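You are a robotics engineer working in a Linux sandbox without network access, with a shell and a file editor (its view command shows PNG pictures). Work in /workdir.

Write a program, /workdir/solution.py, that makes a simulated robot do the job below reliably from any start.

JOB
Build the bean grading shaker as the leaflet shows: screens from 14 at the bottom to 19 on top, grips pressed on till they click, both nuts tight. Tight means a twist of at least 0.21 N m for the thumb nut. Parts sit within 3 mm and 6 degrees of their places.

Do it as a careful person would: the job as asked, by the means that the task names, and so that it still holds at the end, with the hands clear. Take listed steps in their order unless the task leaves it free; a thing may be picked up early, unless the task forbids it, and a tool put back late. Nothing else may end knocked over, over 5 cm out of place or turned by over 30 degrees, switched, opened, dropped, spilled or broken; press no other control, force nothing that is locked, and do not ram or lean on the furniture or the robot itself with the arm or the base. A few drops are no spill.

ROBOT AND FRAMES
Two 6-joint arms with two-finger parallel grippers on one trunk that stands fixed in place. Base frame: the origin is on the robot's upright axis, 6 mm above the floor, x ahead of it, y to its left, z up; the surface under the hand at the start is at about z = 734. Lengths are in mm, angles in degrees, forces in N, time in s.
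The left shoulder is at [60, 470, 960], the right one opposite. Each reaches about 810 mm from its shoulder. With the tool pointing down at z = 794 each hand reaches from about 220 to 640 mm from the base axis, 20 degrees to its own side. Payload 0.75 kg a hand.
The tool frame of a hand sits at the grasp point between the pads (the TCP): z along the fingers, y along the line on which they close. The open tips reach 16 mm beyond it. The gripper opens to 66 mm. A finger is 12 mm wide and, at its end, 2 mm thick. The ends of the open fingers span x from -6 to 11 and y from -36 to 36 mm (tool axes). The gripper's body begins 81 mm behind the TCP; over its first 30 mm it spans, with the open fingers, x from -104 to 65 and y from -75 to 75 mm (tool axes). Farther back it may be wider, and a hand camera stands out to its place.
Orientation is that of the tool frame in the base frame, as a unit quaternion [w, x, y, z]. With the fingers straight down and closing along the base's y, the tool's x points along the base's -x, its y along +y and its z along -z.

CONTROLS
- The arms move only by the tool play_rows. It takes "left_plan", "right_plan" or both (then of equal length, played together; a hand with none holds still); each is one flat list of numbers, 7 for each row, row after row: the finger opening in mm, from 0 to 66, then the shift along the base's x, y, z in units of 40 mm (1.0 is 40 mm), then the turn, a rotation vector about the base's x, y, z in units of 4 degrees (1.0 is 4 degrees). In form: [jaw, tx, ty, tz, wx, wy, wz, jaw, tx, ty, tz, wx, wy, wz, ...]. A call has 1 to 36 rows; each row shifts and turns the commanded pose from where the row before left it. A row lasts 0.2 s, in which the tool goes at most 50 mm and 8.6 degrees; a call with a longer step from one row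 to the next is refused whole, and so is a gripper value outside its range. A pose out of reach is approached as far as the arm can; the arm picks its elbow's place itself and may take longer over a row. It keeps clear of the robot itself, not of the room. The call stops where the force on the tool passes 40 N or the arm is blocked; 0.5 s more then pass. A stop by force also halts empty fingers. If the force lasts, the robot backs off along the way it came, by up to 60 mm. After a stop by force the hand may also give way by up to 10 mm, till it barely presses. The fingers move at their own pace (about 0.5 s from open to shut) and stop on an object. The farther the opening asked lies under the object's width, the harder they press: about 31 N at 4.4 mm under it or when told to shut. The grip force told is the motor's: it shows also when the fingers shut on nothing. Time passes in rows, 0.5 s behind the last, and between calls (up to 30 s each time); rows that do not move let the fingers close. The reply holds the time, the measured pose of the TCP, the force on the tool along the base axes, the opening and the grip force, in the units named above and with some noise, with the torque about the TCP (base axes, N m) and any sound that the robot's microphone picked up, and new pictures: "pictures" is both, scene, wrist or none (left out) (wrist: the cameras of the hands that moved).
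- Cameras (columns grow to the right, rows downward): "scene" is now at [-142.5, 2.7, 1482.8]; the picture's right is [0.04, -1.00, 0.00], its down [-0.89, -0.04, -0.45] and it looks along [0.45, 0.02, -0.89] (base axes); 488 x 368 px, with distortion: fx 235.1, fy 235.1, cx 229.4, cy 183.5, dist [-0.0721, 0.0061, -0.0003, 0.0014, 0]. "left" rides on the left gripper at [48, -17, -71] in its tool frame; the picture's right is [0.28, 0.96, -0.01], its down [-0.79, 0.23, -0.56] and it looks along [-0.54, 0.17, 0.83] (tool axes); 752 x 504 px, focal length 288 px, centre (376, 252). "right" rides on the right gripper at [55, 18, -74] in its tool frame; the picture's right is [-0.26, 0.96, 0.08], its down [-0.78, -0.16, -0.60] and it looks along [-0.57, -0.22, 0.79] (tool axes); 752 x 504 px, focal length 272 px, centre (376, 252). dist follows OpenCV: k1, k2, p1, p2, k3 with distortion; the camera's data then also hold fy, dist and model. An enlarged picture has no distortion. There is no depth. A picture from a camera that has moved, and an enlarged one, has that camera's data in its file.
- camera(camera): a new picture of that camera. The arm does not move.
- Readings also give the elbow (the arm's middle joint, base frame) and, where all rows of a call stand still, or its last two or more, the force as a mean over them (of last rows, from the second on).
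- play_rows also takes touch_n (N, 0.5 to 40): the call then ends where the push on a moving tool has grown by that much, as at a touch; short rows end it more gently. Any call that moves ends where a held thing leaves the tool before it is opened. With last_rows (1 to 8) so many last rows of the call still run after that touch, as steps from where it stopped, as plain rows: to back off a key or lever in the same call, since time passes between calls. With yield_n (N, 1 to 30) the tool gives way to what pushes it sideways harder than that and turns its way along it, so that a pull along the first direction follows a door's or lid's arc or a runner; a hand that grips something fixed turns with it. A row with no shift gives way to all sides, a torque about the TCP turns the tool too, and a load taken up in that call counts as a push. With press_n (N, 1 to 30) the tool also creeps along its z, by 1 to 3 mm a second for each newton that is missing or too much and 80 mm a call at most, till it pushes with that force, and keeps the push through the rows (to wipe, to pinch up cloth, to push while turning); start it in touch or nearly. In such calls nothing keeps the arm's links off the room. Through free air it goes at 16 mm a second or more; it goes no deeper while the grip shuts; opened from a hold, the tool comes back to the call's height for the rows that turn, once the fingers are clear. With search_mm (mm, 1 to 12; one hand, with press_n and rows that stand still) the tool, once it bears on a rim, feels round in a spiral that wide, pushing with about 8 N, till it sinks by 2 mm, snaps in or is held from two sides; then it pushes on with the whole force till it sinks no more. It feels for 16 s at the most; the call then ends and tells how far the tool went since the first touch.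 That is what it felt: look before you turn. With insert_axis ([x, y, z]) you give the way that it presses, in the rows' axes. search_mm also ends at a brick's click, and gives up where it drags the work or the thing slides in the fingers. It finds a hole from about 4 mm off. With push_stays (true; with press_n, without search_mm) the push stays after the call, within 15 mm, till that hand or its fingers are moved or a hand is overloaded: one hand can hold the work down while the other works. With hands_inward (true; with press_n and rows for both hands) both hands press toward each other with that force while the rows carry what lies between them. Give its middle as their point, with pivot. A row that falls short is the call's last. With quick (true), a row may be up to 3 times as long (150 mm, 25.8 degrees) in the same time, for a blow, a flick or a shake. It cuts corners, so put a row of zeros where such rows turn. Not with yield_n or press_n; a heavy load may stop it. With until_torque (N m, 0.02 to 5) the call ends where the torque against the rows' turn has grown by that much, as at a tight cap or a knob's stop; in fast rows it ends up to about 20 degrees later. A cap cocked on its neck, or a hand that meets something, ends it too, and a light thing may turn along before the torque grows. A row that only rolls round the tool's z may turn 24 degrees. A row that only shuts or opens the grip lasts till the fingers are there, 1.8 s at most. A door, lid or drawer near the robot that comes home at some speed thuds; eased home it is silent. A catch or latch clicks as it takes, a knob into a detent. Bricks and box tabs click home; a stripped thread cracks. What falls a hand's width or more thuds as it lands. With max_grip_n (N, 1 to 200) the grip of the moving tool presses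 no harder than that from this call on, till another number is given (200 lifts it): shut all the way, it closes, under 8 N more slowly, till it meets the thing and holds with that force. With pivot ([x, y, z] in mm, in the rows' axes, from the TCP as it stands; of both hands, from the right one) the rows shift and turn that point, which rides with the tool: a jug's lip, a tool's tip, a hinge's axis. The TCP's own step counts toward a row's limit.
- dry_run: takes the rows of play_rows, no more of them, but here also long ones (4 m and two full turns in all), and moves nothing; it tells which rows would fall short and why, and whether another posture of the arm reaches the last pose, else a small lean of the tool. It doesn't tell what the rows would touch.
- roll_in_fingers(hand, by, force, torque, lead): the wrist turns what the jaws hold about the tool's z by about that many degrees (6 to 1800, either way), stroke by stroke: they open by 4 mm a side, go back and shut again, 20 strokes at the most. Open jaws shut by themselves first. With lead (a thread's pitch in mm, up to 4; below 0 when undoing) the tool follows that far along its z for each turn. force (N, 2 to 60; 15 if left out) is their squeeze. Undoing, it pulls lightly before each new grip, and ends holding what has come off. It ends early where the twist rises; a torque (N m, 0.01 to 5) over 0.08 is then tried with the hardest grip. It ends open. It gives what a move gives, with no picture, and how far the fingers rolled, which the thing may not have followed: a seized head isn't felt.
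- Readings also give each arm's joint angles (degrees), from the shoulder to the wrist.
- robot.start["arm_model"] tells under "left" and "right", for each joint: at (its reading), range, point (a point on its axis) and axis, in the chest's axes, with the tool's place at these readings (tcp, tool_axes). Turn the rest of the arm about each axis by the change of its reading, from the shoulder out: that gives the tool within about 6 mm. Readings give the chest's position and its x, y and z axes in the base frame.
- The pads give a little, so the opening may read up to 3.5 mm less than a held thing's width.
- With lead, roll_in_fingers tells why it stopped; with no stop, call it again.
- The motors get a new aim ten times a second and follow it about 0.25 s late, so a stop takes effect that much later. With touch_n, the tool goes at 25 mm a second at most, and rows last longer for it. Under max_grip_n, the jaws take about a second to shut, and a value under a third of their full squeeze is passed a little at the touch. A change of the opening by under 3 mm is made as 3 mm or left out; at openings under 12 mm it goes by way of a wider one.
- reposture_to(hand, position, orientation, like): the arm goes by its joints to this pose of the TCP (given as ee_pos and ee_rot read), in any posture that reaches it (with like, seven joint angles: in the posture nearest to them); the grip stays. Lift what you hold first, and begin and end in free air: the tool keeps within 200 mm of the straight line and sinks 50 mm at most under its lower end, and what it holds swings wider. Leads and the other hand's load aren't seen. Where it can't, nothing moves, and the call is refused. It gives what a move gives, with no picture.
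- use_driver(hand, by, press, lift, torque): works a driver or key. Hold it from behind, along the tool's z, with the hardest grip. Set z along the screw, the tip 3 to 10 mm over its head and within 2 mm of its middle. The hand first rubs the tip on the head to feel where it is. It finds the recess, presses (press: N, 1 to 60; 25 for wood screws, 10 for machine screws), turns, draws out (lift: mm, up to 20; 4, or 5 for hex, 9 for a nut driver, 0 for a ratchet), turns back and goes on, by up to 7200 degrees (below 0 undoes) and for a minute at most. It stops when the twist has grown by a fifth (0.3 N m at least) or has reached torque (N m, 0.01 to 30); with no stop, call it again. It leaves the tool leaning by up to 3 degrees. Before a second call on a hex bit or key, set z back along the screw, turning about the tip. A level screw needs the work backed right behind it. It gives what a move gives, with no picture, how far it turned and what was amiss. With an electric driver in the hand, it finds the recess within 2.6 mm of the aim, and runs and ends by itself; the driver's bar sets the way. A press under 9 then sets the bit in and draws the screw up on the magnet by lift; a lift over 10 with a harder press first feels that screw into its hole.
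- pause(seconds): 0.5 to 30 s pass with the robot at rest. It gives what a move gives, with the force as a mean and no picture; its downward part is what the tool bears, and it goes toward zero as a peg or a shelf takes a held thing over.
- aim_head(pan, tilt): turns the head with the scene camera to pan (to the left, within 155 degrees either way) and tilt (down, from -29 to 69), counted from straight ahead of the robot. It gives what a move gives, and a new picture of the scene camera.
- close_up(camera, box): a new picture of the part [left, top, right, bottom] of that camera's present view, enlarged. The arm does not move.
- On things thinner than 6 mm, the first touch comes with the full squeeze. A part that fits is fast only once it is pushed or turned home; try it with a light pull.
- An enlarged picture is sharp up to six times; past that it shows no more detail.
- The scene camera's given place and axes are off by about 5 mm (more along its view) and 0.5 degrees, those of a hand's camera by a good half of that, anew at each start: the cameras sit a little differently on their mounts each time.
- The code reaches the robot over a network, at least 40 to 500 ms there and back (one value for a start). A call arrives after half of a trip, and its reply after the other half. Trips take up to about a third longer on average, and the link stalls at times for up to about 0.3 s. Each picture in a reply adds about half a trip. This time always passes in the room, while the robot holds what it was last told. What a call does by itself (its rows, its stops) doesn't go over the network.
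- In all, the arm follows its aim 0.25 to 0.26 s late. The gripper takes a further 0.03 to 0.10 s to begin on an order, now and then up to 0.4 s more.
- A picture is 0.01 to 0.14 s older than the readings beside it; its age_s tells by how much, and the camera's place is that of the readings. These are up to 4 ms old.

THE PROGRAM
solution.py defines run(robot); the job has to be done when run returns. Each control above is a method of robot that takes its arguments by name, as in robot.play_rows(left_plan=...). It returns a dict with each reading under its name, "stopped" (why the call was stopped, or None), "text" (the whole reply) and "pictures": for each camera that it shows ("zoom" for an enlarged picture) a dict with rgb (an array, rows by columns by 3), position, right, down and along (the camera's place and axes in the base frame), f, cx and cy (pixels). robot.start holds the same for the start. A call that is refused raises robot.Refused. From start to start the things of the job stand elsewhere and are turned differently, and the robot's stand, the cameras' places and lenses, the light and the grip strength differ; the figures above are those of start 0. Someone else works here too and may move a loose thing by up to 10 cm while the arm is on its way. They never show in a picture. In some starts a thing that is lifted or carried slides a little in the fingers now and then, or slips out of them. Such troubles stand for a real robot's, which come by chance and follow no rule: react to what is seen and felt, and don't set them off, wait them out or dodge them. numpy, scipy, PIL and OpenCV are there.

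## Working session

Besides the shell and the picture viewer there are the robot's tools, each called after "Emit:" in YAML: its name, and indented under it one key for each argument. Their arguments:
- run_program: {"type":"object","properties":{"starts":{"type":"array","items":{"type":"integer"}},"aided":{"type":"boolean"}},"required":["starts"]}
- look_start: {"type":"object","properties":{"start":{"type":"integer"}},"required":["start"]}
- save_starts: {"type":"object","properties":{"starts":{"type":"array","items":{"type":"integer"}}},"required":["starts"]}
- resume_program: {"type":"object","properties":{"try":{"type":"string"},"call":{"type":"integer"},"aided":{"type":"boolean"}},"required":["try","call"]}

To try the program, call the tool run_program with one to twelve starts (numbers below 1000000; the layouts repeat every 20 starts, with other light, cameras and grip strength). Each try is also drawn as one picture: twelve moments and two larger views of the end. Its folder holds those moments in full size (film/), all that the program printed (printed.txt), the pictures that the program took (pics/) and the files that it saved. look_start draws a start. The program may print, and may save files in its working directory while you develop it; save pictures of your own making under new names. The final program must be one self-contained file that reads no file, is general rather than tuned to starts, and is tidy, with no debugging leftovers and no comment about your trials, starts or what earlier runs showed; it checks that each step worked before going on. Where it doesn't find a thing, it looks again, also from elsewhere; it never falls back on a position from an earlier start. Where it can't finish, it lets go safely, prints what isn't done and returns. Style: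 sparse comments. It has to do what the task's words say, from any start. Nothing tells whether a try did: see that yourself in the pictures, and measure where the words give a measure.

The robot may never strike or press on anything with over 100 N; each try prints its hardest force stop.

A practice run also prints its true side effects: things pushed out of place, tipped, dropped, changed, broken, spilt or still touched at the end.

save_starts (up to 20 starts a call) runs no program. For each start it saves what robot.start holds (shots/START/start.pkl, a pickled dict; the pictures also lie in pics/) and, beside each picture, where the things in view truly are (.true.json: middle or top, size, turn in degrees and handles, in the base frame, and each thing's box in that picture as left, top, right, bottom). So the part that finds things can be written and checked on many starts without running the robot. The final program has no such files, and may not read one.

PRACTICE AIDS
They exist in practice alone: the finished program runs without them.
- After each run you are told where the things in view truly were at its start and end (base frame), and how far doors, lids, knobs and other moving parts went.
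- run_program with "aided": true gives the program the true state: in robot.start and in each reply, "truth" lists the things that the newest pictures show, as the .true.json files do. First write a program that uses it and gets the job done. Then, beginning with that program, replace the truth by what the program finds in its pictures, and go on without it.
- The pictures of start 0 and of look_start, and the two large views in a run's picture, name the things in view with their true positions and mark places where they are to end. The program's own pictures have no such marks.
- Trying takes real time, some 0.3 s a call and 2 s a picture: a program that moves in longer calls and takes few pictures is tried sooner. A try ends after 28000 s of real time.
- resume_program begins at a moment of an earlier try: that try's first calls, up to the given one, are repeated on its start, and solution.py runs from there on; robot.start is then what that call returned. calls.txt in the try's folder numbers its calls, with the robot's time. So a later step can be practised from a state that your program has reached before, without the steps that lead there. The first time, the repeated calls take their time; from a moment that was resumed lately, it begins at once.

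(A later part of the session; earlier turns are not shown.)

```bash
cd /workdir && cat src/a_kin.py src/c_parts.py src/f_cell.py
```

```text
from contextlib import suppress
from functools import cached_property
from itertools import product, takewhile

import cv2
import numpy as np
from scipy.ndimage import binary_erosion, binary_opening
from scipy.sparse.csgraph import dijkstra
from scipy.spatial import ConvexHull, KDTree
from scipy.spatial.distance import cdist
from scipy.spatial.transform import Rotation

X, Y, Z = np.eye(3)
rad, deg = np.radians, np.degrees
norm, inv = np.linalg.norm, np.linalg.inv


def unit(v):
    v = np.asarray(v, float)
    return v / np.maximum(norm(v, axis=-1, keepdims=True), 1e-12)


def rot(vec):
    return Rotation.from_rotvec(vec).as_matrix()


def rotvec(R):
    return Rotation.from_matrix(R[:3, :3]).as_rotvec()


def pose(p=(0, 0, 0), R=None):
    T = np.eye(4)
    T[:3, 3] = p
    if R is not None:
        T[:3, :3] = R
    return T


def apply(T, P):
    return np.asarray(P, float) @ T[:3, :3].T + T[:3, 3]


def rz(a):
    c, s = np.cos(a), np.sin(a)
    return np.array([[c, -s, 0], [s, c, 0], [0, 0, 1]])


def ry(a):
    c, s = np.cos(a), np.sin(a)
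    return np.array([[c, 0, s], [0, 1, 0], [-s, 0, c]])


DOWN = ry(np.pi)


def wrap(a):
    return (a + np.pi) % (2 * np.pi) - np.pi


def blend(A, B, t):
    return pose(A[:3, 3] + t * (B[:3, 3] - A[:3, 3]), rot(t * rotvec(B[:3, :3] @ A[:3, :3].T)) @ A[:3, :3])


def gap(A, B):
    """Distance in mm and angle in degrees between two poses."""
    return norm(A[:3, 3] - B[:3, 3]), deg(norm(rotvec(A[:3, :3] @ B[:3, :3].T)))


def shifted(T, d):
    return pose(T[:3, 3] + d, T[:3, :3])


UPPER, FORE, HAND, CRANK = 305.85, 300.0, 199.85, rad(11.227)
Q_MIN, Q_MAX = rad([-110, -80, 24, -130, 12, -175]), rad([110, 72, 160, 130, 126, 175])
SHOULDER = {'left': np.array([60., 470, 960]), 'right': np.array([60., -470, 960])}


def chain(side, q):
    """Elbow, wrist, tool pose and joint axes for six joint angles."""
    A = rz(q[0])
    B = A @ ry(q[1] + q[2])
    C = B @ rz(q[3]) @ ry(q[4])
    elbow = SHOULDER[side] + UPPER * (A @ ry(q[1] + CRANK))[:, 2]
    wrist = elbow + FORE * B[:, 2]
    axes = np.array([Z, A[:, 1], A[:, 1], B[:, 2], C[:, 1], C[:, 2]])
    return elbow, wrist, pose(wrist + HAND * C[:, 2], C @ rz(q[5])), axes


def forward(side, q):
    return chain(side, q)[2]


def jacobian(side, q):
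    elbow, wrist, T, axes = chain(side, q)
    points = np.array([SHOULDER[side], SHOULDER[side], elbow, wrist, wrist, wrist])
    return np.vstack([np.cross(axes, T[:3, 3] - points).T, axes.T])


def carry(frame, about):
    """Turns a small world motion about one pose's origin into a motion in another pose's axes."""
    R, d = frame[:3, :3].T, frame[:3, 3] - about[:3, 3]
    return np.block([[R, R @ np.cross(np.eye(3), d).T], [0 * R, R]])


def allowed(q, margin):
    return bool(np.all((q > Q_MIN + rad(margin)) & (q < Q_MAX - rad(margin))))


def inverse(side, T, margin=0.0):
    """Joint angles with the elbow up and the wrist unflipped; with a margin, None where they are out of range."""
    w = T[:3, 3] - HAND * T[:3, 2] - SHOULDER[side]
    bend = np.arccos(np.clip((w @ w - UPPER ** 2 - FORE ** 2) / (2 * UPPER * FORE), -1, 1))
    q0 = np.arctan2(w[1], w[0])
    q1 = np.arctan2(np.hypot(w[0], w[1]), w[2]) - np.arctan2(FORE * np.sin(bend), UPPER + FORE * np.cos(bend)) - CRANK
    q2 = bend + CRANK
    M = (rz(q0) @ ry(q1 + q2)).T @ T[:3, :3]
    q = np.array([q0, q1, q2, np.arctan2(M[1, 2], M[0, 2]), np.arccos(np.clip(M[2, 2], -1, 1)),
                  np.arctan2(M[2, 1], -M[2, 0])])
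    return q if margin is None or allowed(q, margin) else None


# ---------------------------------------------------------------- the kit and the hand

ROD_X, ROD_TOP, ROD_STEP, PIN_X, PIN_TOP, BOARD = 65.6, 278.8, 238.0, 100.2, 37.6, 15.9
RIM, WALL, DRUM, SPIGOT = 47.9, 2.4, 34.7, 7.2
PROFILES = {
    'screen': [(0, 0, 0), (43, 0, 0), (45, SPIGOT, 0), (RIM, SPIGOT, 1), (RIM, DRUM, 1), (RIM - WALL, DRUM, 1),
               (RIM - WALL, 9.4, 1), (0, 9.4, 0)],
    'pan': [(0, 0, 0), (43, 0, 0), (45, SPIGOT, 0), (RIM, SPIGOT, 1), (RIM, DRUM, 1), (RIM - WALL, DRUM, 1),
            (RIM - WALL, 8, 0), (0, 8, 0)],
    'lid': [(0, 0, 0), (43, 0, 0), (45, SPIGOT, 0), (RIM, SPIGOT, 0), (RIM, 10.4, 1), (11.1, 10.4, 1),
            (11.1, 30.2, 1), (0, 30.2, 0)],
    'buffer': [(3.9, 0, 0), (10.45, 0, 1), (10.45, 14.8, 1), (3.9, 14.8, 1), (3.9, 0, 0)],
    'nut': [(3.7, 0, 0), (13.35, 0, 1), (13.35, 14.9, 1), (3.7, 14.9, 1), (3.7, 0, 0)],
    'grip': [(0, 20, 0), (4.8, 20, 0), (4.8, 0, 1), (12.5, 0, 1), (12.5, 24, 0), (15.5, 29, 0), (15.5, 43, 0),
             (12, 48, 1), (0, 48, 0)],
    'ring': [(48.4, BOARD, 0), (48.4, 25, 1), (45.6, 25, 1), (45.6, BOARD, 0)],
    'rod': [(6.65, BOARD, 0), (6.65, ROD_STEP, 1), (3.6, ROD_STEP, 1), (3.6, ROD_TOP - .9, 0), (2.7, ROD_TOP, 1),
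            (0, ROD_TOP, 0)],
    'pin': [(4.75, BOARD, 0), (4.75, PIN_TOP - 2.4, 0), (3.3, PIN_TOP, 1), (0, PIN_TOP, 0)],
    'hole': [(4.3, 13, 1), (4.3, 0, 0)]}


def shapes_of(kind, scale):
    def lathe(name, x=0.0):
        return Lathe(np.array(PROFILES[name]) * [scale, scale, 1], x * scale)

    def slab(x, y, z):
        return box(*np.array([(-x, x), (-y, y), (0, z)]) * scale, BOX_LINES)

    if kind == 'bar':
        return [slab(81.7, 12.55, 13), lathe('hole', -ROD_X), lathe('hole', ROD_X)]
    if kind == 'base':
        return [slab(120.2, 59.2, BOARD), lathe('ring'), lathe('rod', -ROD_X), lathe('rod', ROD_X),
                lathe('pin', -PIN_X), lathe('pin', PIN_X)]
    return [lathe(kind)]


KIT = [('pan', 'catch pan', 'pale'), ('screen', 'screen 14', 'blue'), ('screen', 'screen 15', 'red'),
       ('screen', 'screen 16', 'yellow'), ('screen', 'screen 17', 'green'), ('screen', 'screen 18', 'dark'),
       ('screen', 'screen 19', 'pale'), ('base', 'base', 'wood'), ('lid', 'lid', 'pale'), ('bar', 'clamp bar', 'pale'),
       ('grip', 'grip', 'dark'), ('grip', 'grip', 'dark'), ('buffer', 'buffer', 'red'), ('buffer', 'buffer', 'red'),
       ('nut', 'thumb nut', 'yellow'), ('nut', 'thumb nut', 'yellow')]
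TABLE = 738.0  # The work frame is laid through the table top; each arm's place in it is measured.


def rings(*rows):
    a = np.linspace(0, 2 * np.pi, 24, endpoint=False)
    return np.vstack([np.c_[r * np.cos(a), r * np.sin(a), z + 0 * a] for r, z in rows])


# Points that show a part's own colour, and points that are much darker.
SKINS = {
    'pan': (rings((48, 14), (48, 30), (45.4, 18), (45.4, 29)), None),
    'screen': (rings((48, 14), (48, 30), (45.4, 18), (45.4, 29)), None),
    'base': (rings((20, 16), (35, 16), (55, 16)), None),
    'lid': (rings((28, 10.5), (40, 10.5)), rings((6, 30.3))),
    'bar': (np.array([(x, y, 13.1) for x in range(-50, 51, 10) for y in (-6, 6)]), None),
    'grip': (rings((12.6, 7), (12.6, 17), (15.6, 34), (15.6, 41), (8, 48.1)), None),
    'buffer': (rings((7.5, 14.9), (10.5, 8)), rings((1.5, 14.9))),
    'nut': (rings((9, 15), (13.4, 8)), rings((1.5, 15)))}


# The width between the pads, and how high over a part's foot the fingertips stay.
HOLDS = {'pan': (WALL, 14), 'screen': (WALL, 14), 'lid': (22.2, 13.5), 'bar': (25.1, 2), 'grip': (31, 26),
         'buffer': (20.9, 2.5), 'nut': (26.7, 2.5)}


class Part(Frame):
    def __init__(self, kind, name, colour, scale, T):
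        super().__init__(T)
        self.kind, self.name, self.colour = kind, name, colour
        self.sure = {'nut': .75, 'buffer': .75, 'base': .45, 'bar': .55}.get(kind, .6)
        self.squeeze = 5 if kind == 'buffer' else 200  # A hard grip pinches the rubber's bore shut.
        self.resize(scale)

    def resize(self, scale):
        self.scale, self.shapes = scale, shapes_of(self.kind, scale)
        self.points = np.vstack([s.cloud(6) for s in self.shapes])
        self.height = self.points[:, 2].max()
        self.radius = np.abs(self.points[:, 1]).max()
        self.width = HOLDS.get(self.kind, (0,))[0] * scale
        self.hull = self.shapes[0] if self.kind == 'bar' else prism(self.radius, (0, self.height))

    @property
    def middle(self):
        return apply(self.T, Z * self.height / 2)

    def footing(self, spots):
        """How far spots on the table lie outside the part's outline."""
        d = (spots - self.middle) * [1, 1, 0]
        half = self.points[:, 0].max() - self.radius
        return norm(d - np.outer(np.clip(d @ self.T[:3, 0], -half, half), self.T[:3, 0]), axis=1) - self.radius

    def resting(self, tilt, yaw):
        """The pose in which it lies on a top at height 0, with its middle over the origin."""
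        R = rz(rad(yaw)) @ rot(X * rad(tilt))
        middle = R[:, 2] * self.height / 2
        return pose([-middle[0], -middle[1], -(self.points @ R[2]).min()], R)

    def rests(self, fallen=False):
        if self.kind == 'base':
            return [self.resting(0, yaw) for yaw in range(-135, -44, 3)]
        if self.kind == 'bar':
            return [shifted(self.resting(0, yaw), (3 if fallen else 5) * Z) for yaw in range(-180, 0, 4)]
        if self.kind == 'grip':
            return [self.resting(0, 0), self.resting(180, 0)] + [self.resting(84, yaw) for yaw in range(0, 360, 15)]
        if self.kind in ('nut', 'buffer') and fallen:
            return [self.resting(0, 0)] + [self.resting(90, yaw) for yaw in range(-170, 0, 20)]
        return [self.resting(0, 0)]

    def sliding(self, mm, degrees):
        """Its freedom on the table; the bar may also lean on its ribs."""
        lean = self.kind == 'bar'
        return Free(self, [mm, mm, lean * min(mm, 4)], [lean * degrees, lean * degrees, degrees], pose(self.middle))


def finger(sign):
    rows = [(16, -4, 10.5, -.3, 2.5), (-30, -19, 19, 3.8, 23), (-50, -27, 28, 5.8, 27), (-72, -20, 20, 8, 27)]
    return Hull([(x, sign * y, z) for z, x0, x1, y0, y1 in rows for x in (x0, x1) for y in (y0, y1)])


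def prism(radius, zs):
    a = np.arange(12) * np.pi / 6
    return Hull([(x, y, z) for x, y in 1.02 * radius * np.c_[np.cos(a), np.sin(a)] for z in zs])


def hand_body(mount):
    lens = apply(mount, box((-14, 14), (-14, 14), (-24, -1)).corners)
    arm = [(x, mount[1, 3] + y, -108) for x in (20, 60) for y in (-12, 12)]
    motor = [(x, y, z) for x, z in ((20, -94), (20, -143), (-104, -94), (-120, -111), (-120, -143)) for y in (-25, 25)]
    return [box((-22, 22), (-77, 77), (-95, -72)), box((-36, 33), (-77, 77), (-103, -93)),
            Hull(motor), prism(45, (-235, -140)), Hull(np.vstack([lens, arm]))]


# ---------------------------------------------------------------- looking

class Cell:
    """The robot, and the table as far as it has been seen."""

    def __init__(self, robot):
        self.robot = robot
        self.arms = [Arm(robot, side) for side in SHOULDER]
        self.links = [link for arm in self.arms for link in arm.links]
        self.parts, self.scale, self.clutter = [], 1.0, np.zeros((0, 3))
        self.head = self.whole = self.base = self.first = self.uneven = None
        self.seats, self.rng = [], np.random.default_rng(0)

    def aim_head(self, pan, tilt):
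        self.whole = self.robot.aim_head(pan=pan, tilt=tilt)['pictures']['scene']
        self.head = Frame(camera_pose(self.whole))

    def enlarge(self, point, span, arm=None):
        """An enlarged picture, `span` mm high at the point, from the head or from a hand."""
        camera, whole = (arm.camera, self.robot.start['pictures'][arm.side]) if arm else (self.head, self.whole)
        C = apply(inv(camera.T), point)
        x = C[:2] / max(C[2], 1)
        k1, k2 = whole.get('dist', (0, 0))[:2]
        size = np.array(whole['rgb'].shape[1::-1])
        half = size / 2 * np.clip(span * whole['f'] / max(C[2], 1) / size[1], 1 / 6, .9)
        c = x * (1 + k1 * (x @ x) + k2 * (x @ x) ** 2) * whole['f'] + [whole['cx'], whole['cy']]
        c = c.clip(half, size - half)
        reply = self.robot.close_up(camera=arm.side if arm else 'scene', box=[int(v) for v in (*c - half, *c + half)])
        return View(reply['pictures']['zoom'], camera, self.links)

    def hand_view(self, arm):
        return View(self.robot.camera(camera=arm.side)['pictures'][arm.side], arm.camera, self.links)

    def overview(self):
        return stitch([self.enlarge(apply(self.head.T, [x, y, 1000]), 400) for y in (-130, 190) for x in (-470, 10, 490)])

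    def rescale(self, k, views=()):
        foot = np.r_[self.head.p[:2], TABLE]
        for frame in [self.head, *self.parts, *views]:
            frame.T = shifted(frame.T, (k - 1) * (frame.p - foot))
        self.scale *= k
        for part in self.parts:
            part.resize(self.scale)

    def gauge(self, view):
        """Takes a first size of the kit from the coloured screens."""
        def score(scale):
            return sum(find(view, Part(*row, scale, np.eye(4)), []) for row in KIT[1:5])

        self.scale = max(np.arange(.94, 1.07, .02), key=score)
        self.recognise(view, KIT[:7])
        height = self.head.p[2] - TABLE
        frees = [Free(self.head, [0, 0, 10], 0, pose(self.head.p))] + [p.sliding(10, 0) for p in self.parts]
        fit([(view, p) for p in self.parts], frees, self.parts, (4, 3, 2.5))
        self.rescale(height / (self.head.p[2] - TABLE))

    def recognise(self, view, rows=KIT, fallen=False):
        """Adds the parts of the kit that the picture shows."""
        for row in rows:
            if sum(p.name == row[1] for p in self.parts) < KIT.count(row):
                part = Part(*row, self.scale, np.eye(4))
                if find(view, part, self.parts, fallen, self.foreign) > part.sure:
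                    self.parts.append(part)
                    self.base = part if part.kind == 'base' else self.base

    def foreign(self, part):
        """Whether this is a look-alike that has lain there from the start."""
        if self.first is None:
            return False
        view, places = self.first
        return (cdist([part.middle], places).min() > 15 and support([(view, part)], [], 1.8)[0] > .6
                and likeness(view, table_grey(view), part, []) > .3)

    def register(self, arm, view, mm, degrees):
        """Finds where a hand camera truly was for a frozen view and learns the arm's errors from it."""
        pairs = [(view, p) for p in self.parts]
        first, best = view.T, (0.0,)
        for seed in range(3):
            view.T = first
            search(pairs, Free(view, mm, degrees, arm.tool.T @ pose([0, 0, -150])), self.parts, 5000, seed=seed)
            covariance = fit(pairs, [Free(view, 5, 1)], self.parts)
            best = max(best, (support(pairs, self.parts)[0], view.T, covariance), key=lambda item: item[0])
            if best[0] > .7:
                break
        if best[0] < .55:
            return False
        view.T = best[1]
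        arm.sightings.append((arm.q, view, best[2]))
        arm.calibrate()
        return True

    def adjust(self, overview):
        """Fits the parts and all views together, then takes the kit's size from the arms' travel."""
        views = [view for arm in self.arms for _, view, _ in arm.sightings]
        frees = [Free(self.head, [0, 0, 10], [.7, .7, 0], WORK)] + [Free(v, 5, 1) for v in views]
        fit(list(product([overview] + views, self.parts)), frees + [p.sliding(5, 5) for p in self.parts],
            self.parts, (4, 2.5, 2), 5)
        misfits = []
        for k in (.99, 1, 1.01):
            self.rescale(k, views)
            misfits.append(sum(arm.calibrate() for arm in self.arms))
            self.rescale(1 / k, views)
        a, b, _ = np.polyfit([-.01, 0, .01], misfits, 2)
        self.rescale(1 + np.clip(-b / (2 * max(a, 1)), -.04, .04), views)
        return [arm.calibrate() for arm in self.arms]

    def locate(self, views, part, mm, degrees, frees=()):
        """Fits a part, the base and further frames to the views; returns how well the part shows, and the covariance."""
        own, free = [(view, part) for view in views], Free(part, mm, degrees, pose(part.middle))
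        frees, best = [*frees, free, self.base.sliding(1.5, .7)], (-1,)
        first = [f.x for f in frees]
        for seed in range(3):
            for f, x in zip(frees, first):
                f.set(x)
            if seed:
                search(own, free, self.parts, seed=seed)
            covariance = fit(list(product(views, self.parts)), frees, self.parts, (5 if seed else 11, 4, 2.5))
            share, count = support(own, self.parts, 1.8)
            best = max(best, (share * (count > 20), [f.x for f in frees], covariance), key=lambda item: item[0])
            if best[0] > .8:
                break
        for f, x in zip(frees, best[1]):
            f.set(x)
        return best[0], best[2]

    def measure(self, arm, part, mm, degrees, spans=(), learn=True):
        """Finds the tool, the base and a part in fresh pictures; returns how well they confirm the part."""
        hand = self.hand_view(arm)
        views = [hand] + [self.enlarge(part.middle, span, camera) for span, camera in zip(spans, (None, arm))]
        fixed = [(hand, p) for p in self.parts if p is not part]
        tool = Free(arm.tool, 2, .5, arm.camera.T)
        if support(fixed, self.parts, 3)[0] < .65:
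            tool = Free(arm.tool, 4, 1.5, arm.camera.T)
            search(fixed, tool, self.parts)
        fit(fixed, [tool], self.parts, (6, 3), 6)
        share, covariance = self.locate(views, part, mm, degrees, [tool])
        seen = arm.tool.T
        if learn and support(fixed, self.parts)[0] > .6:
            arm.sightings.append((arm.q, Frame(arm.camera.T), covariance[:6, :6]))
            camera, load = arm.camera.T, part.T
            arm.calibrate()
            seen = arm.tool.T = camera @ inv(arm.camera.local)
            part.T = load
        arm.trim = seen @ inv(arm.modelled(arm.q))
        steady, count = support(list(product(views, self.shaker())), self.parts, 2.5)
        if spans and count > 60 and steady < .5:
            raise Trouble('the base is not where it was')
        return share

    def shaker(self):
        return [p for p in self.parts if p.rides_on(self.base)]

    def shows(self, view, part):
        """Whether the picture confirms the part or, where it is mostly hidden, cannot deny it."""
        share, count = support([(view, part)], self.parts, 1.8)
        hidden = count <= .5 * support([(view, part)], [])[1]
        return hidden or (share > .6 and likeness(view, table_grey(view), part, self.parts) > .3)

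    def follow_base(self, view):
        pairs, first = [(view, p) for p in self.shaker()], self.base.T
        fit(pairs, [self.base.sliding(2, 1)], self.parts)
        best = (support(pairs, self.parts, 1.8)[0], self.base.T)
        for seed in range(6):
            if best[0] < .8 - .03 * seed:
                self.base.T = first
                search(pairs, self.base.sliding(10 + 12 * seed, 4 + 4 * seed), self.parts, 8000, seed=seed)
                fit(pairs, [self.base.sliding(5, 3)], self.parts)
                best = max(best, (support(pairs, self.parts, 1.8)[0], self.base.T), key=lambda item: item[0])
        self.base.T = best[1]

    def review(self, view):
        """Finds the loose parts again that have moved or fallen."""
        lost = [p for p in self.parts if not p.rides_on(self.base) and not self.shows(view, p)]
        self.parts = [p for p in self.parts if p not in lost]
        self.recognise(view, KIT, True)
        for part in lost:
            if part.kind in ('screen', 'pan', 'lid', 'bar') and all(p.name != part.name for p in self.parts):
                part.T = pose([*part.p[:2], TABLE + 10], part.T[:3, :3])
                self.parts.append(part)
                if self.locate([view], part, [25, 25, 6], [12, 12, 20])[0] < .7 or not self.shows(view, part):
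                    self.parts.remove(part)
```

```bash
cd /workdir && cat src/b_vision.py src/e_find.py
```

```text
# ---------------------------------------------------------------- shapes and edge fitting

def along(a, b, step):
    n = max(1, int(norm(b - a) / step))
    t = (np.arange(n)[:, None] + .5) / n
    return a + t * (b - a), np.tile(unit(b - a), (n, 1))


class Lathe:
    """A solid of revolution; profile rows are (radius, height, makes a visible crease)."""

    def __init__(self, profile, x=0.0):
        self.profile = np.array(profile, float)
        self.at = np.array([x, 0, 0.])
        r, z = self.profile[:, :2].T
        self.middle = self.at + Z * (z.min() + z.max()) / 2
        self.reach = np.hypot(r.max(), np.ptp(z) / 2)

    def edges(self, eye, step):
        out = []
        e = eye - self.at
        for r, z, crease in self.profile:
            if crease:
                a = np.linspace(0, 2 * np.pi, max(10, int(2 * np.pi * r / step)), endpoint=False)
                c, s = np.cos(a), np.sin(a)
                out.append((self.at + np.c_[r * c, r * s, z + 0 * a], np.c_[-s, c, 0 * a]))
        for (r0, z0, _), (r1, z1, _) in zip(self.profile, self.profile[1:]):
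            if z1 - z0 < .3 * step:
                continue
            c = (r0 + (r1 - r0) / (z1 - z0) * (e[2] - z0)) / max(np.hypot(e[0], e[1]), 1e-6)
            for sign in (-1, 1) if abs(c) < .97 else ():
                a = np.arctan2(e[1], e[0]) + sign * np.arccos(c)
                u = np.array([np.cos(a), np.sin(a), 0])
                out.append(along(self.at + r0 * u + z0 * Z, self.at + r1 * u + z1 * Z, step))
        return out

    def blocks(self, P, D, grow):
        P = P - self.at
        hit = np.zeros(len(P), bool)
        least = .5 / norm(D, axis=1)
        with np.errstate(all='ignore'):
            for (r0, z0, _), (r1, z1, _) in zip(self.profile, self.profile[1:]):
                if z0 == z1:
                    t = (z0 - P[:, 2]) / D[:, 2]
                    r = norm(P[:, :2] + t[:, None] * D[:, :2], axis=1)
                    hit |= (t > least) & (t < 1) & (r > min(r0, r1)) & (r < max(r0, r1))
                    continue
                k = (r1 - r0) / (z1 - z0)
                r = r0 + k * (P[:, 2] - z0) + np.sign(z1 - z0) * grow
                a = D[:, 0] ** 2 + D[:, 1] ** 2 - (k * D[:, 2]) ** 2
                b = P[:, 0] * D[:, 0] + P[:, 1] * D[:, 1] - r * k * D[:, 2]
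                root = np.sqrt(b * b - a * (P[:, 0] ** 2 + P[:, 1] ** 2 - r * r))
                for t in ((-b - root) / a, (-b + root) / a):
                    z = P[:, 2] + t * D[:, 2]
                    hit |= (t > least) & (t < 1) & (z > min(z0, z1)) & (z < max(z0, z1))
        return hit

    def cloud(self, step):
        out = [np.zeros((0, 3))]
        for a, b in zip(self.profile, self.profile[1:]):
            if b[1] > a[1]:
                for r, z in np.linspace(a[:2], b[:2], 2 + int((b[1] - a[1]) / step))[int(a[1] > 0):]:
                    t = np.linspace(0, 2 * np.pi, max(6, int(2 * np.pi * r / step)), endpoint=False)
                    out.append(self.at + np.c_[r * np.cos(t), r * np.sin(t), z + 0 * t])
        return np.vstack(out)


class Hull:
    """A convex solid; lines are its visible edges as pairs of corner numbers."""

    def __init__(self, corners, lines=()):
        self.corners = np.array(corners, float)
        self.lines = lines
        self.planes = np.unique(ConvexHull(self.corners).equations.round(5), axis=0)
        self.middle = (self.corners.min(0) + self.corners.max(0)) / 2
        self.reach = norm(self.corners - self.middle, axis=1).max()

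    def edges(self, eye, step):
        return [along(self.corners[i], self.corners[j], step) for i, j in self.lines]

    def distance(self, P):
        return (P @ self.planes[:, :3].T + self.planes[:, 3]).max(1)

    def blocks(self, P, D, grow):
        if self.distance(P[:1] + D[:1])[0] < 8:
            return np.zeros(len(P), bool)
        d = P @ self.planes[:, :3].T + self.planes[:, 3] - grow
        v = D @ self.planes[:, :3].T + 1e-12
        t = -d / v
        return np.where(v < 0, t, 0).max(1).clip(0) < np.where(v > 0, t, 1).min(1).clip(None, 1)

    def cloud(self, step):
        return np.vstack([self.corners] + [P for P, _ in self.edges(None, step)])


BOX_LINES = [(i, i + k) for i in range(8) for k in (1, 2, 4) if not i & k]


def box(xs, ys, zs, lines=()):
    return Hull([(x, y, z) for x in xs for y in ys for z in zs], lines)


class Frame:
    def __init__(self, T, parent=None, shapes=(), name=''):
        self.local, self.parent, self.shapes, self.name = T, parent, shapes, name

    @property
    def T(self):
        return self.local if self.parent is None else self.parent.T @ self.local

    @T.setter
    def T(self, T):
        self.local = T if self.parent is None else inv(self.parent.T) @ T

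    @property
    def p(self):
        return self.T[:3, 3].copy()

    def attach(self, parent):
        T = self.T
        self.parent = parent
        self.T = T

    def rides_on(self, other):
        return self is other or (self.parent is not None and self.parent.rides_on(other))


class View(Frame):
    """A picture, fixed to the frame of its camera."""

    def __init__(self, picture, camera, blockers=()):
        super().__init__(np.eye(4), camera)
        self.blockers = blockers
        self.rgb = np.ascontiguousarray(picture['rgb'])
        self.smooth = cv2.GaussianBlur(self.rgb.astype(np.float32), (0, 0), .7)
        self.f = float(picture['f'])
        self.centre = np.array([picture['cx'] - .5, picture['cy'] - .5], np.float32)
        self.size = np.array(self.rgb.shape[1::-1])

    def freeze(self):
        """Keeps the picture where it was taken when the robot moves on."""
        self.attach(None)
        self.blockers = [Frame(inv(self.T) @ b.T, self, b.shapes) for b in self.blockers]
        return self

    def pixels(self, C):
        return self.f * C[..., :2] / np.maximum(C[..., 2:], 1) + self.centre

    def project(self, P):
        return self.pixels(apply(inv(self.T), P))

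    def inside(self, uv, border=3):
        return np.all((uv > border) & (uv < self.size - 1 - border), axis=-1)

    def on_level(self, uv, z):
        d = (np.asarray(uv, float) - self.centre) / self.f
        d = np.concatenate([d, np.ones_like(d[..., :1])], -1) @ self.T[:3, :3].T
        return self.p + d * ((z - self.p[2]) / d[..., 2:])

    def colours(self, uv):
        uv = np.asarray(uv, np.float32)
        flat = uv.reshape(-1, uv.shape[-2], 2)
        out = cv2.remap(self.smooth, flat, None, cv2.INTER_LINEAR, borderMode=cv2.BORDER_REPLICATE)
        return out.reshape(*uv.shape[:-1], 3)

    @cached_property
    def edge_map(self):
        """How far each pixel is from an edge, for eight edge directions."""
        root = np.sqrt(self.smooth + 12) * 22
        gx, gy = cv2.Sobel(root, -1, 1, 0) / 8, cv2.Sobel(root, -1, 0, 1) / 8
        best = np.argmax(gx * gx + gy * gy, 2)[..., None]
        gx, gy = np.take_along_axis(gx, best, 2)[..., 0], np.take_along_axis(gy, best, 2)[..., 0]
        low = max(1.5, 2.5 * np.median(np.hypot(gx, gy)))
        edge = cv2.Canny((gx * 50).astype(np.int16), (gy * 50).astype(np.int16), 50 * low, 90 * low, None, True) > 0
        angle = np.arctan2(gy, gx)
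        masks = [edge & (np.abs(np.sin(angle - k * np.pi / 8)) < .33) for k in range(8)]
        return np.array([cv2.distanceTransform((~m).astype(np.uint8), cv2.DIST_L2, 3) for m in masks])

    def nearness(self, uv, normal, spread):
        way = np.round(np.arctan2(normal[:, 1], normal[:, 0]) * 8 / np.pi).astype(int) % 8
        u, v = (uv[..., 0] + .5).astype(np.int32), (uv[..., 1] + .5).astype(np.int32)
        uc, vc = u.clip(0, self.size[0] - 1), v.clip(0, self.size[1] - 1)
        return np.where((u == uc) & (v == vc), 1 / (1 + (self.edge_map[way, vc, uc] / spread) ** 2), .35)


def unhidden(view, P, bodies):
    eye = view.p
    ok = view.inside(view.project(P)) & ((P - eye) @ view.T[:3, 2] > 15)
    for body in dict.fromkeys([*bodies, *view.blockers]) if ok.any() else ():
        back = inv(body.T)
        Q = apply(back, P)
        D = apply(back, eye) - Q
        for s in body.shapes:
            t = (np.sum((s.middle - Q) * D, 1) / np.sum(D * D, 1)).clip(0, 1)
            near = np.flatnonzero(ok & (norm(Q + t[:, None] * D - s.middle, axis=1) < s.reach + 1))
            if len(near):
                ok[near] = ~s.blocks(Q[near], D[near], -.03)
    return ok


def outline(view, body, others, spacing):
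    """The body's unhidden edge points in the world, with their pixels and normals in the picture."""
    T = body.T
    e = apply(inv(T), view.p)
    lines = [line for s in body.shapes for line in s.edges(e, max(.6, spacing * norm(e - s.middle) / view.f))]
    P = apply(T, np.vstack([a for a, _ in lines]))
    ok = unhidden(view, P, [body, *others])
    P, tangent = P[ok], np.vstack([b for _, b in lines])[ok] @ T[:3, :3].T
    uv = view.project(P)
    return P, uv, unit((view.project(P + .1 * tangent) - uv)[:, ::-1] * [1, -1])


def edge_candidates(view, uv, normal, reach, keep=5):
    """Offsets along each normal at which the colour changes, and how clearly."""
    s = np.arange(-reach - 1.5, reach + 1.6, .5)
    line = uv[:, None] + s[:, None] * normal[:, None]
    side = (normal[:, ::-1] * [1, -1])[:, None]
    c = sum(view.colours(line + k * side) for k in (-1.3, 0, 1.3)) / 3
    g = norm(c[:, 2:] - c[:, :-2], axis=2)
    clear = g * np.sqrt(130 / (c[:, 1:-1].mean(2) + 20))
    lo, mid, hi = g[:, :-2], g[:, 1:-1], g[:, 2:]
    peak = (mid > lo) & (mid >= hi)
    offset = s[2:-2] + .25 * (lo - hi) / np.minimum(lo - 2 * mid + hi, -1e-6) * peak
    strength = np.where(peak, (clear[:, 1:-1] - 2.5).clip(0), 0)
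    best = np.argsort(-strength, 1)[:, :keep]
    strength = np.take_along_axis(strength, best, 1)
    return np.take_along_axis(offset, best, 1), strength / (strength + 6)


class Free:
    """A frame that a fit may move, with its spread in mm and degrees along the axes of `about`."""

    def __init__(self, frame, mm, degrees, about=None):
        self.frame, self.first = frame, frame.local
        self.offset = np.eye(4) if about is None else inv(frame.T) @ about
        self.sigma = np.r_[np.ones(3) * mm, rad(np.ones(3) * degrees)] + 1e-6
        self.x = np.zeros(6)

    def set(self, x):
        self.x = x
        self.frame.local = self.first @ self.offset @ pose(x[:3], rot(x[3:])) @ inv(self.offset)

    def sign(self, view, body):
        return int(body.rides_on(self.frame)) - int(view.rides_on(self.frame))

    def slopes(self, P, g):
        A = self.frame.T @ self.offset
        R = A[:3, :3] @ rot(-self.x[3:])
        return np.c_[g @ R, np.cross(P - A[:3, 3], g) @ R]


def fit(pairs, frees, others, reaches=(6, 2.5), spacing=4):
    """Moves the free frames till the bodies' edges lie on the pictures' edges; returns their covariance."""
    prior = 1 / np.concatenate([f.sigma for f in frees]) ** 2
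    H = np.diag(prior)
    for reach in reaches:
        seen = []
        for view, body in pairs:
            P, uv, n = outline(view, body, others, spacing)
            if len(P):
                offset, strength = edge_candidates(view, uv, n, reach)
                strength /= 1 + len(P) * (.04 * view.f / norm(P.mean(0) - view.p)) ** 2
                seen.append((view, body, apply(inv(body.T), P), n, np.sum(uv * n, 1)[:, None] + offset, strength))
        for width in np.geomspace(reach * .6, max(.5, reach * .2), 5):
            x = np.concatenate([f.x for f in frees])
            H, b = np.diag(prior), -prior * x
            for view, body, local, n, targets, strength in seen:
                P, V = apply(body.T, local), view.T
                C = apply(inv(V), P)
                miss = targets - np.sum(view.pixels(C) * n, 1)[:, None]
                weight = strength / (1 + (miss / width) ** 2 / 2) ** 2
                pick = np.argmax(weight, 1)[:, None]
                miss, weight = np.take_along_axis(miss, pick, 1)[:, 0], np.take_along_axis(weight, pick, 1)[:, 0]
                depth = np.maximum(C[:, 2:], 10)
                g = (np.c_[n, -np.sum(n * C[:, :2] / depth, 1)] * view.f / depth) @ V[:3, :3].T
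                signs = [f.sign(view, body) for f in frees]
                columns = np.flatnonzero(np.repeat(signs, 6))
                if len(columns):
                    J = np.hstack([s * f.slopes(P, g) for s, f in zip(signs, frees) if s])
                    H[np.ix_(columns, columns)] += J.T @ (J * weight[:, None])
                    b[columns] += J.T @ (weight * miss)
            for f, part in zip(frees, (x + np.linalg.solve(H, b)).reshape(-1, 6)):
                f.set(part)
    return np.linalg.inv(H)


def support(pairs, others, within=1.3):
    """The share of the expected edge points that the pictures confirm, and their number."""
    good = []
    for view, body in pairs:
        P, uv, n = outline(view, body, others, 3)
        if len(P):
            offset, strength = edge_candidates(view, uv, n, within + 1, 2)
            good.append(((np.abs(offset) < within) & (strength > .2)).any(1))
    good = np.concatenate(good) if good else np.zeros(0)
    return (good.mean() if len(good) else 0.0), len(good)


def search(pairs, free, others, tries=3000, points=260, seed=0):
    """A coarse search over one frame's whole spread, by annealed sampling."""
    rng = np.random.default_rng(seed)
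    free.set(np.zeros(6))
    A = free.frame.T @ free.offset
    groups = {}
    for view, body in pairs:
        if free.sign(view, body):
            P, _, n = outline(view, body, others, 4)
            groups.setdefault((view, free.sign(view, body)), []).append(np.c_[apply(inv(A), P), n])
    groups = {key: np.vstack(rows) for key, rows in groups.items()}
    total = sum(len(rows) for rows in groups.values())
    if total < 8:
        return 0.0
    groups = {key: rows[rng.random(len(rows)) < points / total].astype(np.float32) for key, rows in groups.items()}
    total = sum(len(rows) for rows in groups.values())
    x = rng.normal(size=(tries, 6)) * free.sigma
    x[0] = 0
    for spread in (10, 7, 5, 3.5, 2.5, 1.8, 1.5):
        R = rot(x[:, 3:])
        score = np.zeros(len(x))
        for (view, sign), rows in groups.items():
            M = inv(view.T) @ A
            turn = R if sign > 0 else R.transpose(0, 2, 1)
            move = x[:, :3] if sign > 0 else -np.einsum('kij,kj->ki', turn, x[:, :3])
            C = rows[:, :3] @ (M[:3, :3] @ turn).transpose(0, 2, 1).astype(np.float32)
            C += apply(M, move)[:, None].astype(np.float32)
            score += view.nearness(view.pixels(C), rows[:, 3:], spread).sum(1) / total
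        score -= .002 * np.sum((x / free.sigma) ** 2, 1)
        order = np.argsort(-score)
        best, top = x[order[0]], score[order[0]]
        elite = x[order[:tries // 40]]
        a, b, c = rng.integers(len(elite), size=(3, tries // 2))
        x = elite[a] + (elite[b] - elite[c]) * rng.uniform(0, .6, (len(a), 1))
        x = np.vstack([elite, x + rng.normal(size=x.shape) * free.sigma * .012 * spread])
    free.set(best)
    return top



# ---------------------------------------------------------------- finding the parts

def stitch(views, f=950.):
    """One picture from several enlargements by the same camera."""
    low = np.min([-v.centre / v.f for v in views], 0) * f
    size = (np.max([(v.size - v.centre) / v.f for v in views], 0) * f - low).astype(int)
    total = np.zeros((size[1], size[0], 4), np.float32)
    for v in views:
        ramps = [np.minimum(np.arange(n) + .1, n - .9 - np.arange(n)).clip(0, 40) for n in v.size[::-1]]
        weight = np.outer(*ramps)[..., None] ** 2
        M = np.c_[np.eye(2) * f / v.f, -v.centre * f / v.f - low]
        total += cv2.warpAffine(np.dstack([v.rgb * weight, weight]).astype(np.float32), M, tuple(size.tolist()),
                                borderMode=cv2.BORDER_REPLICATE)
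    rgb = (total[..., :3] / total[..., 3:] + .5).astype(np.uint8)
    return View({'rgb': rgb, 'f': f, 'cx': .5 - low[0], 'cy': .5 - low[1]}, views[0].parent)


HUES = {'red': (-30, 23, .36), 'yellow': (27, 70, .38), 'green': (90, 175, .21), 'blue': (190, 255, .27),
        'wood': (-5, 42, .14)}


def coloured(rgb, grey, colour):
    """Which pixels have the named colour, judged against the grey of the table."""
    hsv = cv2.cvtColor((rgb / grey).astype(np.float32).reshape(1, -1, 3), cv2.COLOR_RGB2HSV)
    hue, saturation, value = hsv.reshape(rgb.shape).T
    if colour == 'dark':
        return ((value < .66) & (saturation < .45)).T
    if colour == 'pale':
        return ((value > .45) & (saturation < .3)).T
    low, high, least = HUES[colour]
    return (((hue - low) % 360 < high - low) & (saturation > least)).T


def table_spots(step, far=780):
    return np.array(list(product(np.arange(200, far, step), np.arange(-600, 540, step), [TABLE])))


def table_grey(view):
    spots = table_spots(15)
    spots = spots[np.all(np.abs(spots[:, :2] - [470, -30]) < [200, 300], 1)]
    seen = unhidden(view, spots, [])
    return np.median(view.colours(view.project(spots[seen] if seen.any() else spots)), 0)


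def likeness(view, grey, part, others):
    """How well the colours at the part's place agree with the part, from 0 to 1."""
    def sample(points):
        P = apply(part.T, points * part.scale)
        P = P[unhidden(view, P, [part, *others])]
        return view.colours(view.project(P)) if len(P) > 3 else None

    skin, mark = SKINS[part.kind]
    skin = sample(skin)
    if skin is None:
        return 0.0
    share = coloured(skin, grey, part.colour).mean()
    mark = None if mark is None or part.T[2, 2] < .7 else sample(mark)
    if mark is not None:
        share *= np.interp(np.median(mark.max(1)) / np.percentile(skin.max(1), 70), [.6, .85], [1, 0])
    floor = sample(rings(*[(r, 9.5) for r in range(22, 38, 2)])) if part.kind in ('screen', 'pan') else None
    if floor is not None:
        low, high = np.percentile(floor.mean(1), [12, 80])
        share *= (low < .7 * high) == (part.kind == 'screen')
    return share


def scan(view, grey, part, others, fallen):
    """The resting poses whose outline and colour suit the picture best."""
    spots = table_spots(4 if part.radius > 20 else 2.5)
    skin = SKINS[part.kind][0][::5] if part.radius > 20 else rings((6, 14))[::4]
    uv = view.project(spots[:, None] + skin * part.scale).round().astype(int).clip(0, view.size - 1)
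    hits = coloured(view.smooth, grey, part.colour)[uv[..., 1], uv[..., 0]]
    spots = spots[(hits.mean(1) > .45) & view.inside(view.project(spots))]
    for other in others:
        spots = spots[other.footing(spots) > .7 * part.radius]
    found, cells = [], (spots[:, :2] // 160) @ [100, 1]
    for cell in np.unique(cells):
        here = spots[cells == cell]
        middle = here.mean(0)
        for rest in part.rests(fallen):
            part.T = shifted(rest, middle)
            P, _, normal = outline(view, part, [], {'base': 20, 'bar': 12}.get(part.kind, 3 + part.radius / 8))
            if len(P) > 10:
                score = view.nearness(view.project(P + (here - middle)[:, None]), normal, 3).mean(1)
                found += [(score[i], shifted(rest, here[i])) for i in peaks(score, here, 3)]
    found.sort(key=lambda item: -item[0])
    ends = np.array([apply(T, [(0, 0, 0), (0, 0, part.height)]).ravel() for _, T in found])
    return [found[i][1] for i in peaks(np.array([score for score, _ in found]), ends, 10)]


def peaks(score, places, count):
    score, out = score.copy(), []
    while len(out) < count and np.any(score > 0):
        out.append(np.argmax(score))
        score[norm(places - places[out[-1]], axis=1) < 14] = 0
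    return out


def find(view, part, others, fallen=False, foreign=lambda part: False):
    """Puts the part where the picture shows it; returns how sure that is, from 0 to 1."""
    grey, best = table_grey(view), (0.0, part.T)
    for T in scan(view, grey, part, others, fallen):
        part.T = T
        if likeness(view, grey, part, others) < .25:
            continue
        fit([(view, part)], [part.sliding(4, 6)], others, (5, 2.5), 3)
        T = part.T
        if foreign(part):
            continue
        if part.radius > 20:
            fit([(view, part)], [Free(part, 8, 0)], others, (4, 2.5), 3)
        share, count = support([(view, part)], others)
        best = max(best, (share * min(1, count / 25) * min(1, likeness(view, grey, part, others) / .78), T),
                   key=lambda item: item[0])
    part.T = best[1]
    return best[0]


def clutter(view, parts, side_views=()):
    """Points on all else that stands there, as tall as the pictures let it be, and the spots that aren't bare table."""
    def morph(mask, how, size):
        return cv2.morphologyEx(mask.astype(np.uint8), how, cv2.getStructuringElement(cv2.MORPH_ELLIPSE, (size, size)))

    def fill(mask, uv, value):
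        cv2.fillConvexPoly(mask, cv2.convexHull(np.int32(uv)), value)

    spots = table_spots(9, 850)
    grid = spots.reshape(len(np.unique(spots[:, 0])), -1, 1, 3) + np.arange(0, 290, 9)[:, None] * Z
    u, v = np.moveaxis(view.project(grid).round().astype(int).clip(0, view.size - 1), -1, 0)
    apart = np.min([part.footing(spots) for part in parts], 0).reshape(*grid.shape[:2], 1)
    plain = coloured(view.smooth, table_grey(view), 'pale')
    edges = view.edge_map.min(0) < 1
    labels = cv2.connectedComponents(morph(plain & ~edges, cv2.MORPH_ERODE, 7))[1]
    beside = np.bincount(labels[v, u][..., :1][np.abs(apart - 14) < 5], minlength=labels.max() + 1)
    top = np.argwhere((beside[labels] > 30) & (labels > 0))[:, ::-1]
    table, wider, known = np.zeros((3, *plain.shape), np.uint8)
    fill(table, top, 1)
    fill(wider, np.vstack([top, top * [0, 1], top * [.85, 0]]), 1)
    for part in sorted(parts, key=lambda p: p.kind == 'bar'):
        ribs = part.kind == 'bar'
        for shape in part.shapes[:1] if ribs else part.shapes:
            fill(known, view.project(apply(part.T, shape.cloud(5) * ([1.3, 3.5, 1] if ribs else 1))), 1 + ribs)
    unknown = morph(known, cv2.MORPH_DILATE, 11) == 0
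    busy = morph(morph(edges & unknown, cv2.MORPH_CLOSE, 27) & unknown, cv2.MORPH_OPEN, 15)
    filled = np.cumprod(busy[v, u], 2) * morph(wider, cv2.MORPH_ERODE, 15)[v, u][..., :1] * (apart > 30) > 0
    for side in side_views:
        tall = filled & (grid[..., 2] > TABLE + 45) & ~filled[..., -1:]
        tall[tall] = unhidden(side, grid[tall], parts)
        column, row = side.project(grid[tall]).round().astype(int).T
        filled[tall] = side.edge_map.min(0)[row, column] * norm(grid[tall] - side.p, axis=1) / side.f < 14
    filled = binary_opening(np.cumprod(filled, 2), np.ones((2, 2, 3)))
    uneven = (table == 0) | (busy > 0) | (known == 2) | (unknown & ~plain)
    return grid[filled & ~binary_erosion(filled, border_value=1)], grid[:, :, 0][uneven[v, u][..., 0]]
```

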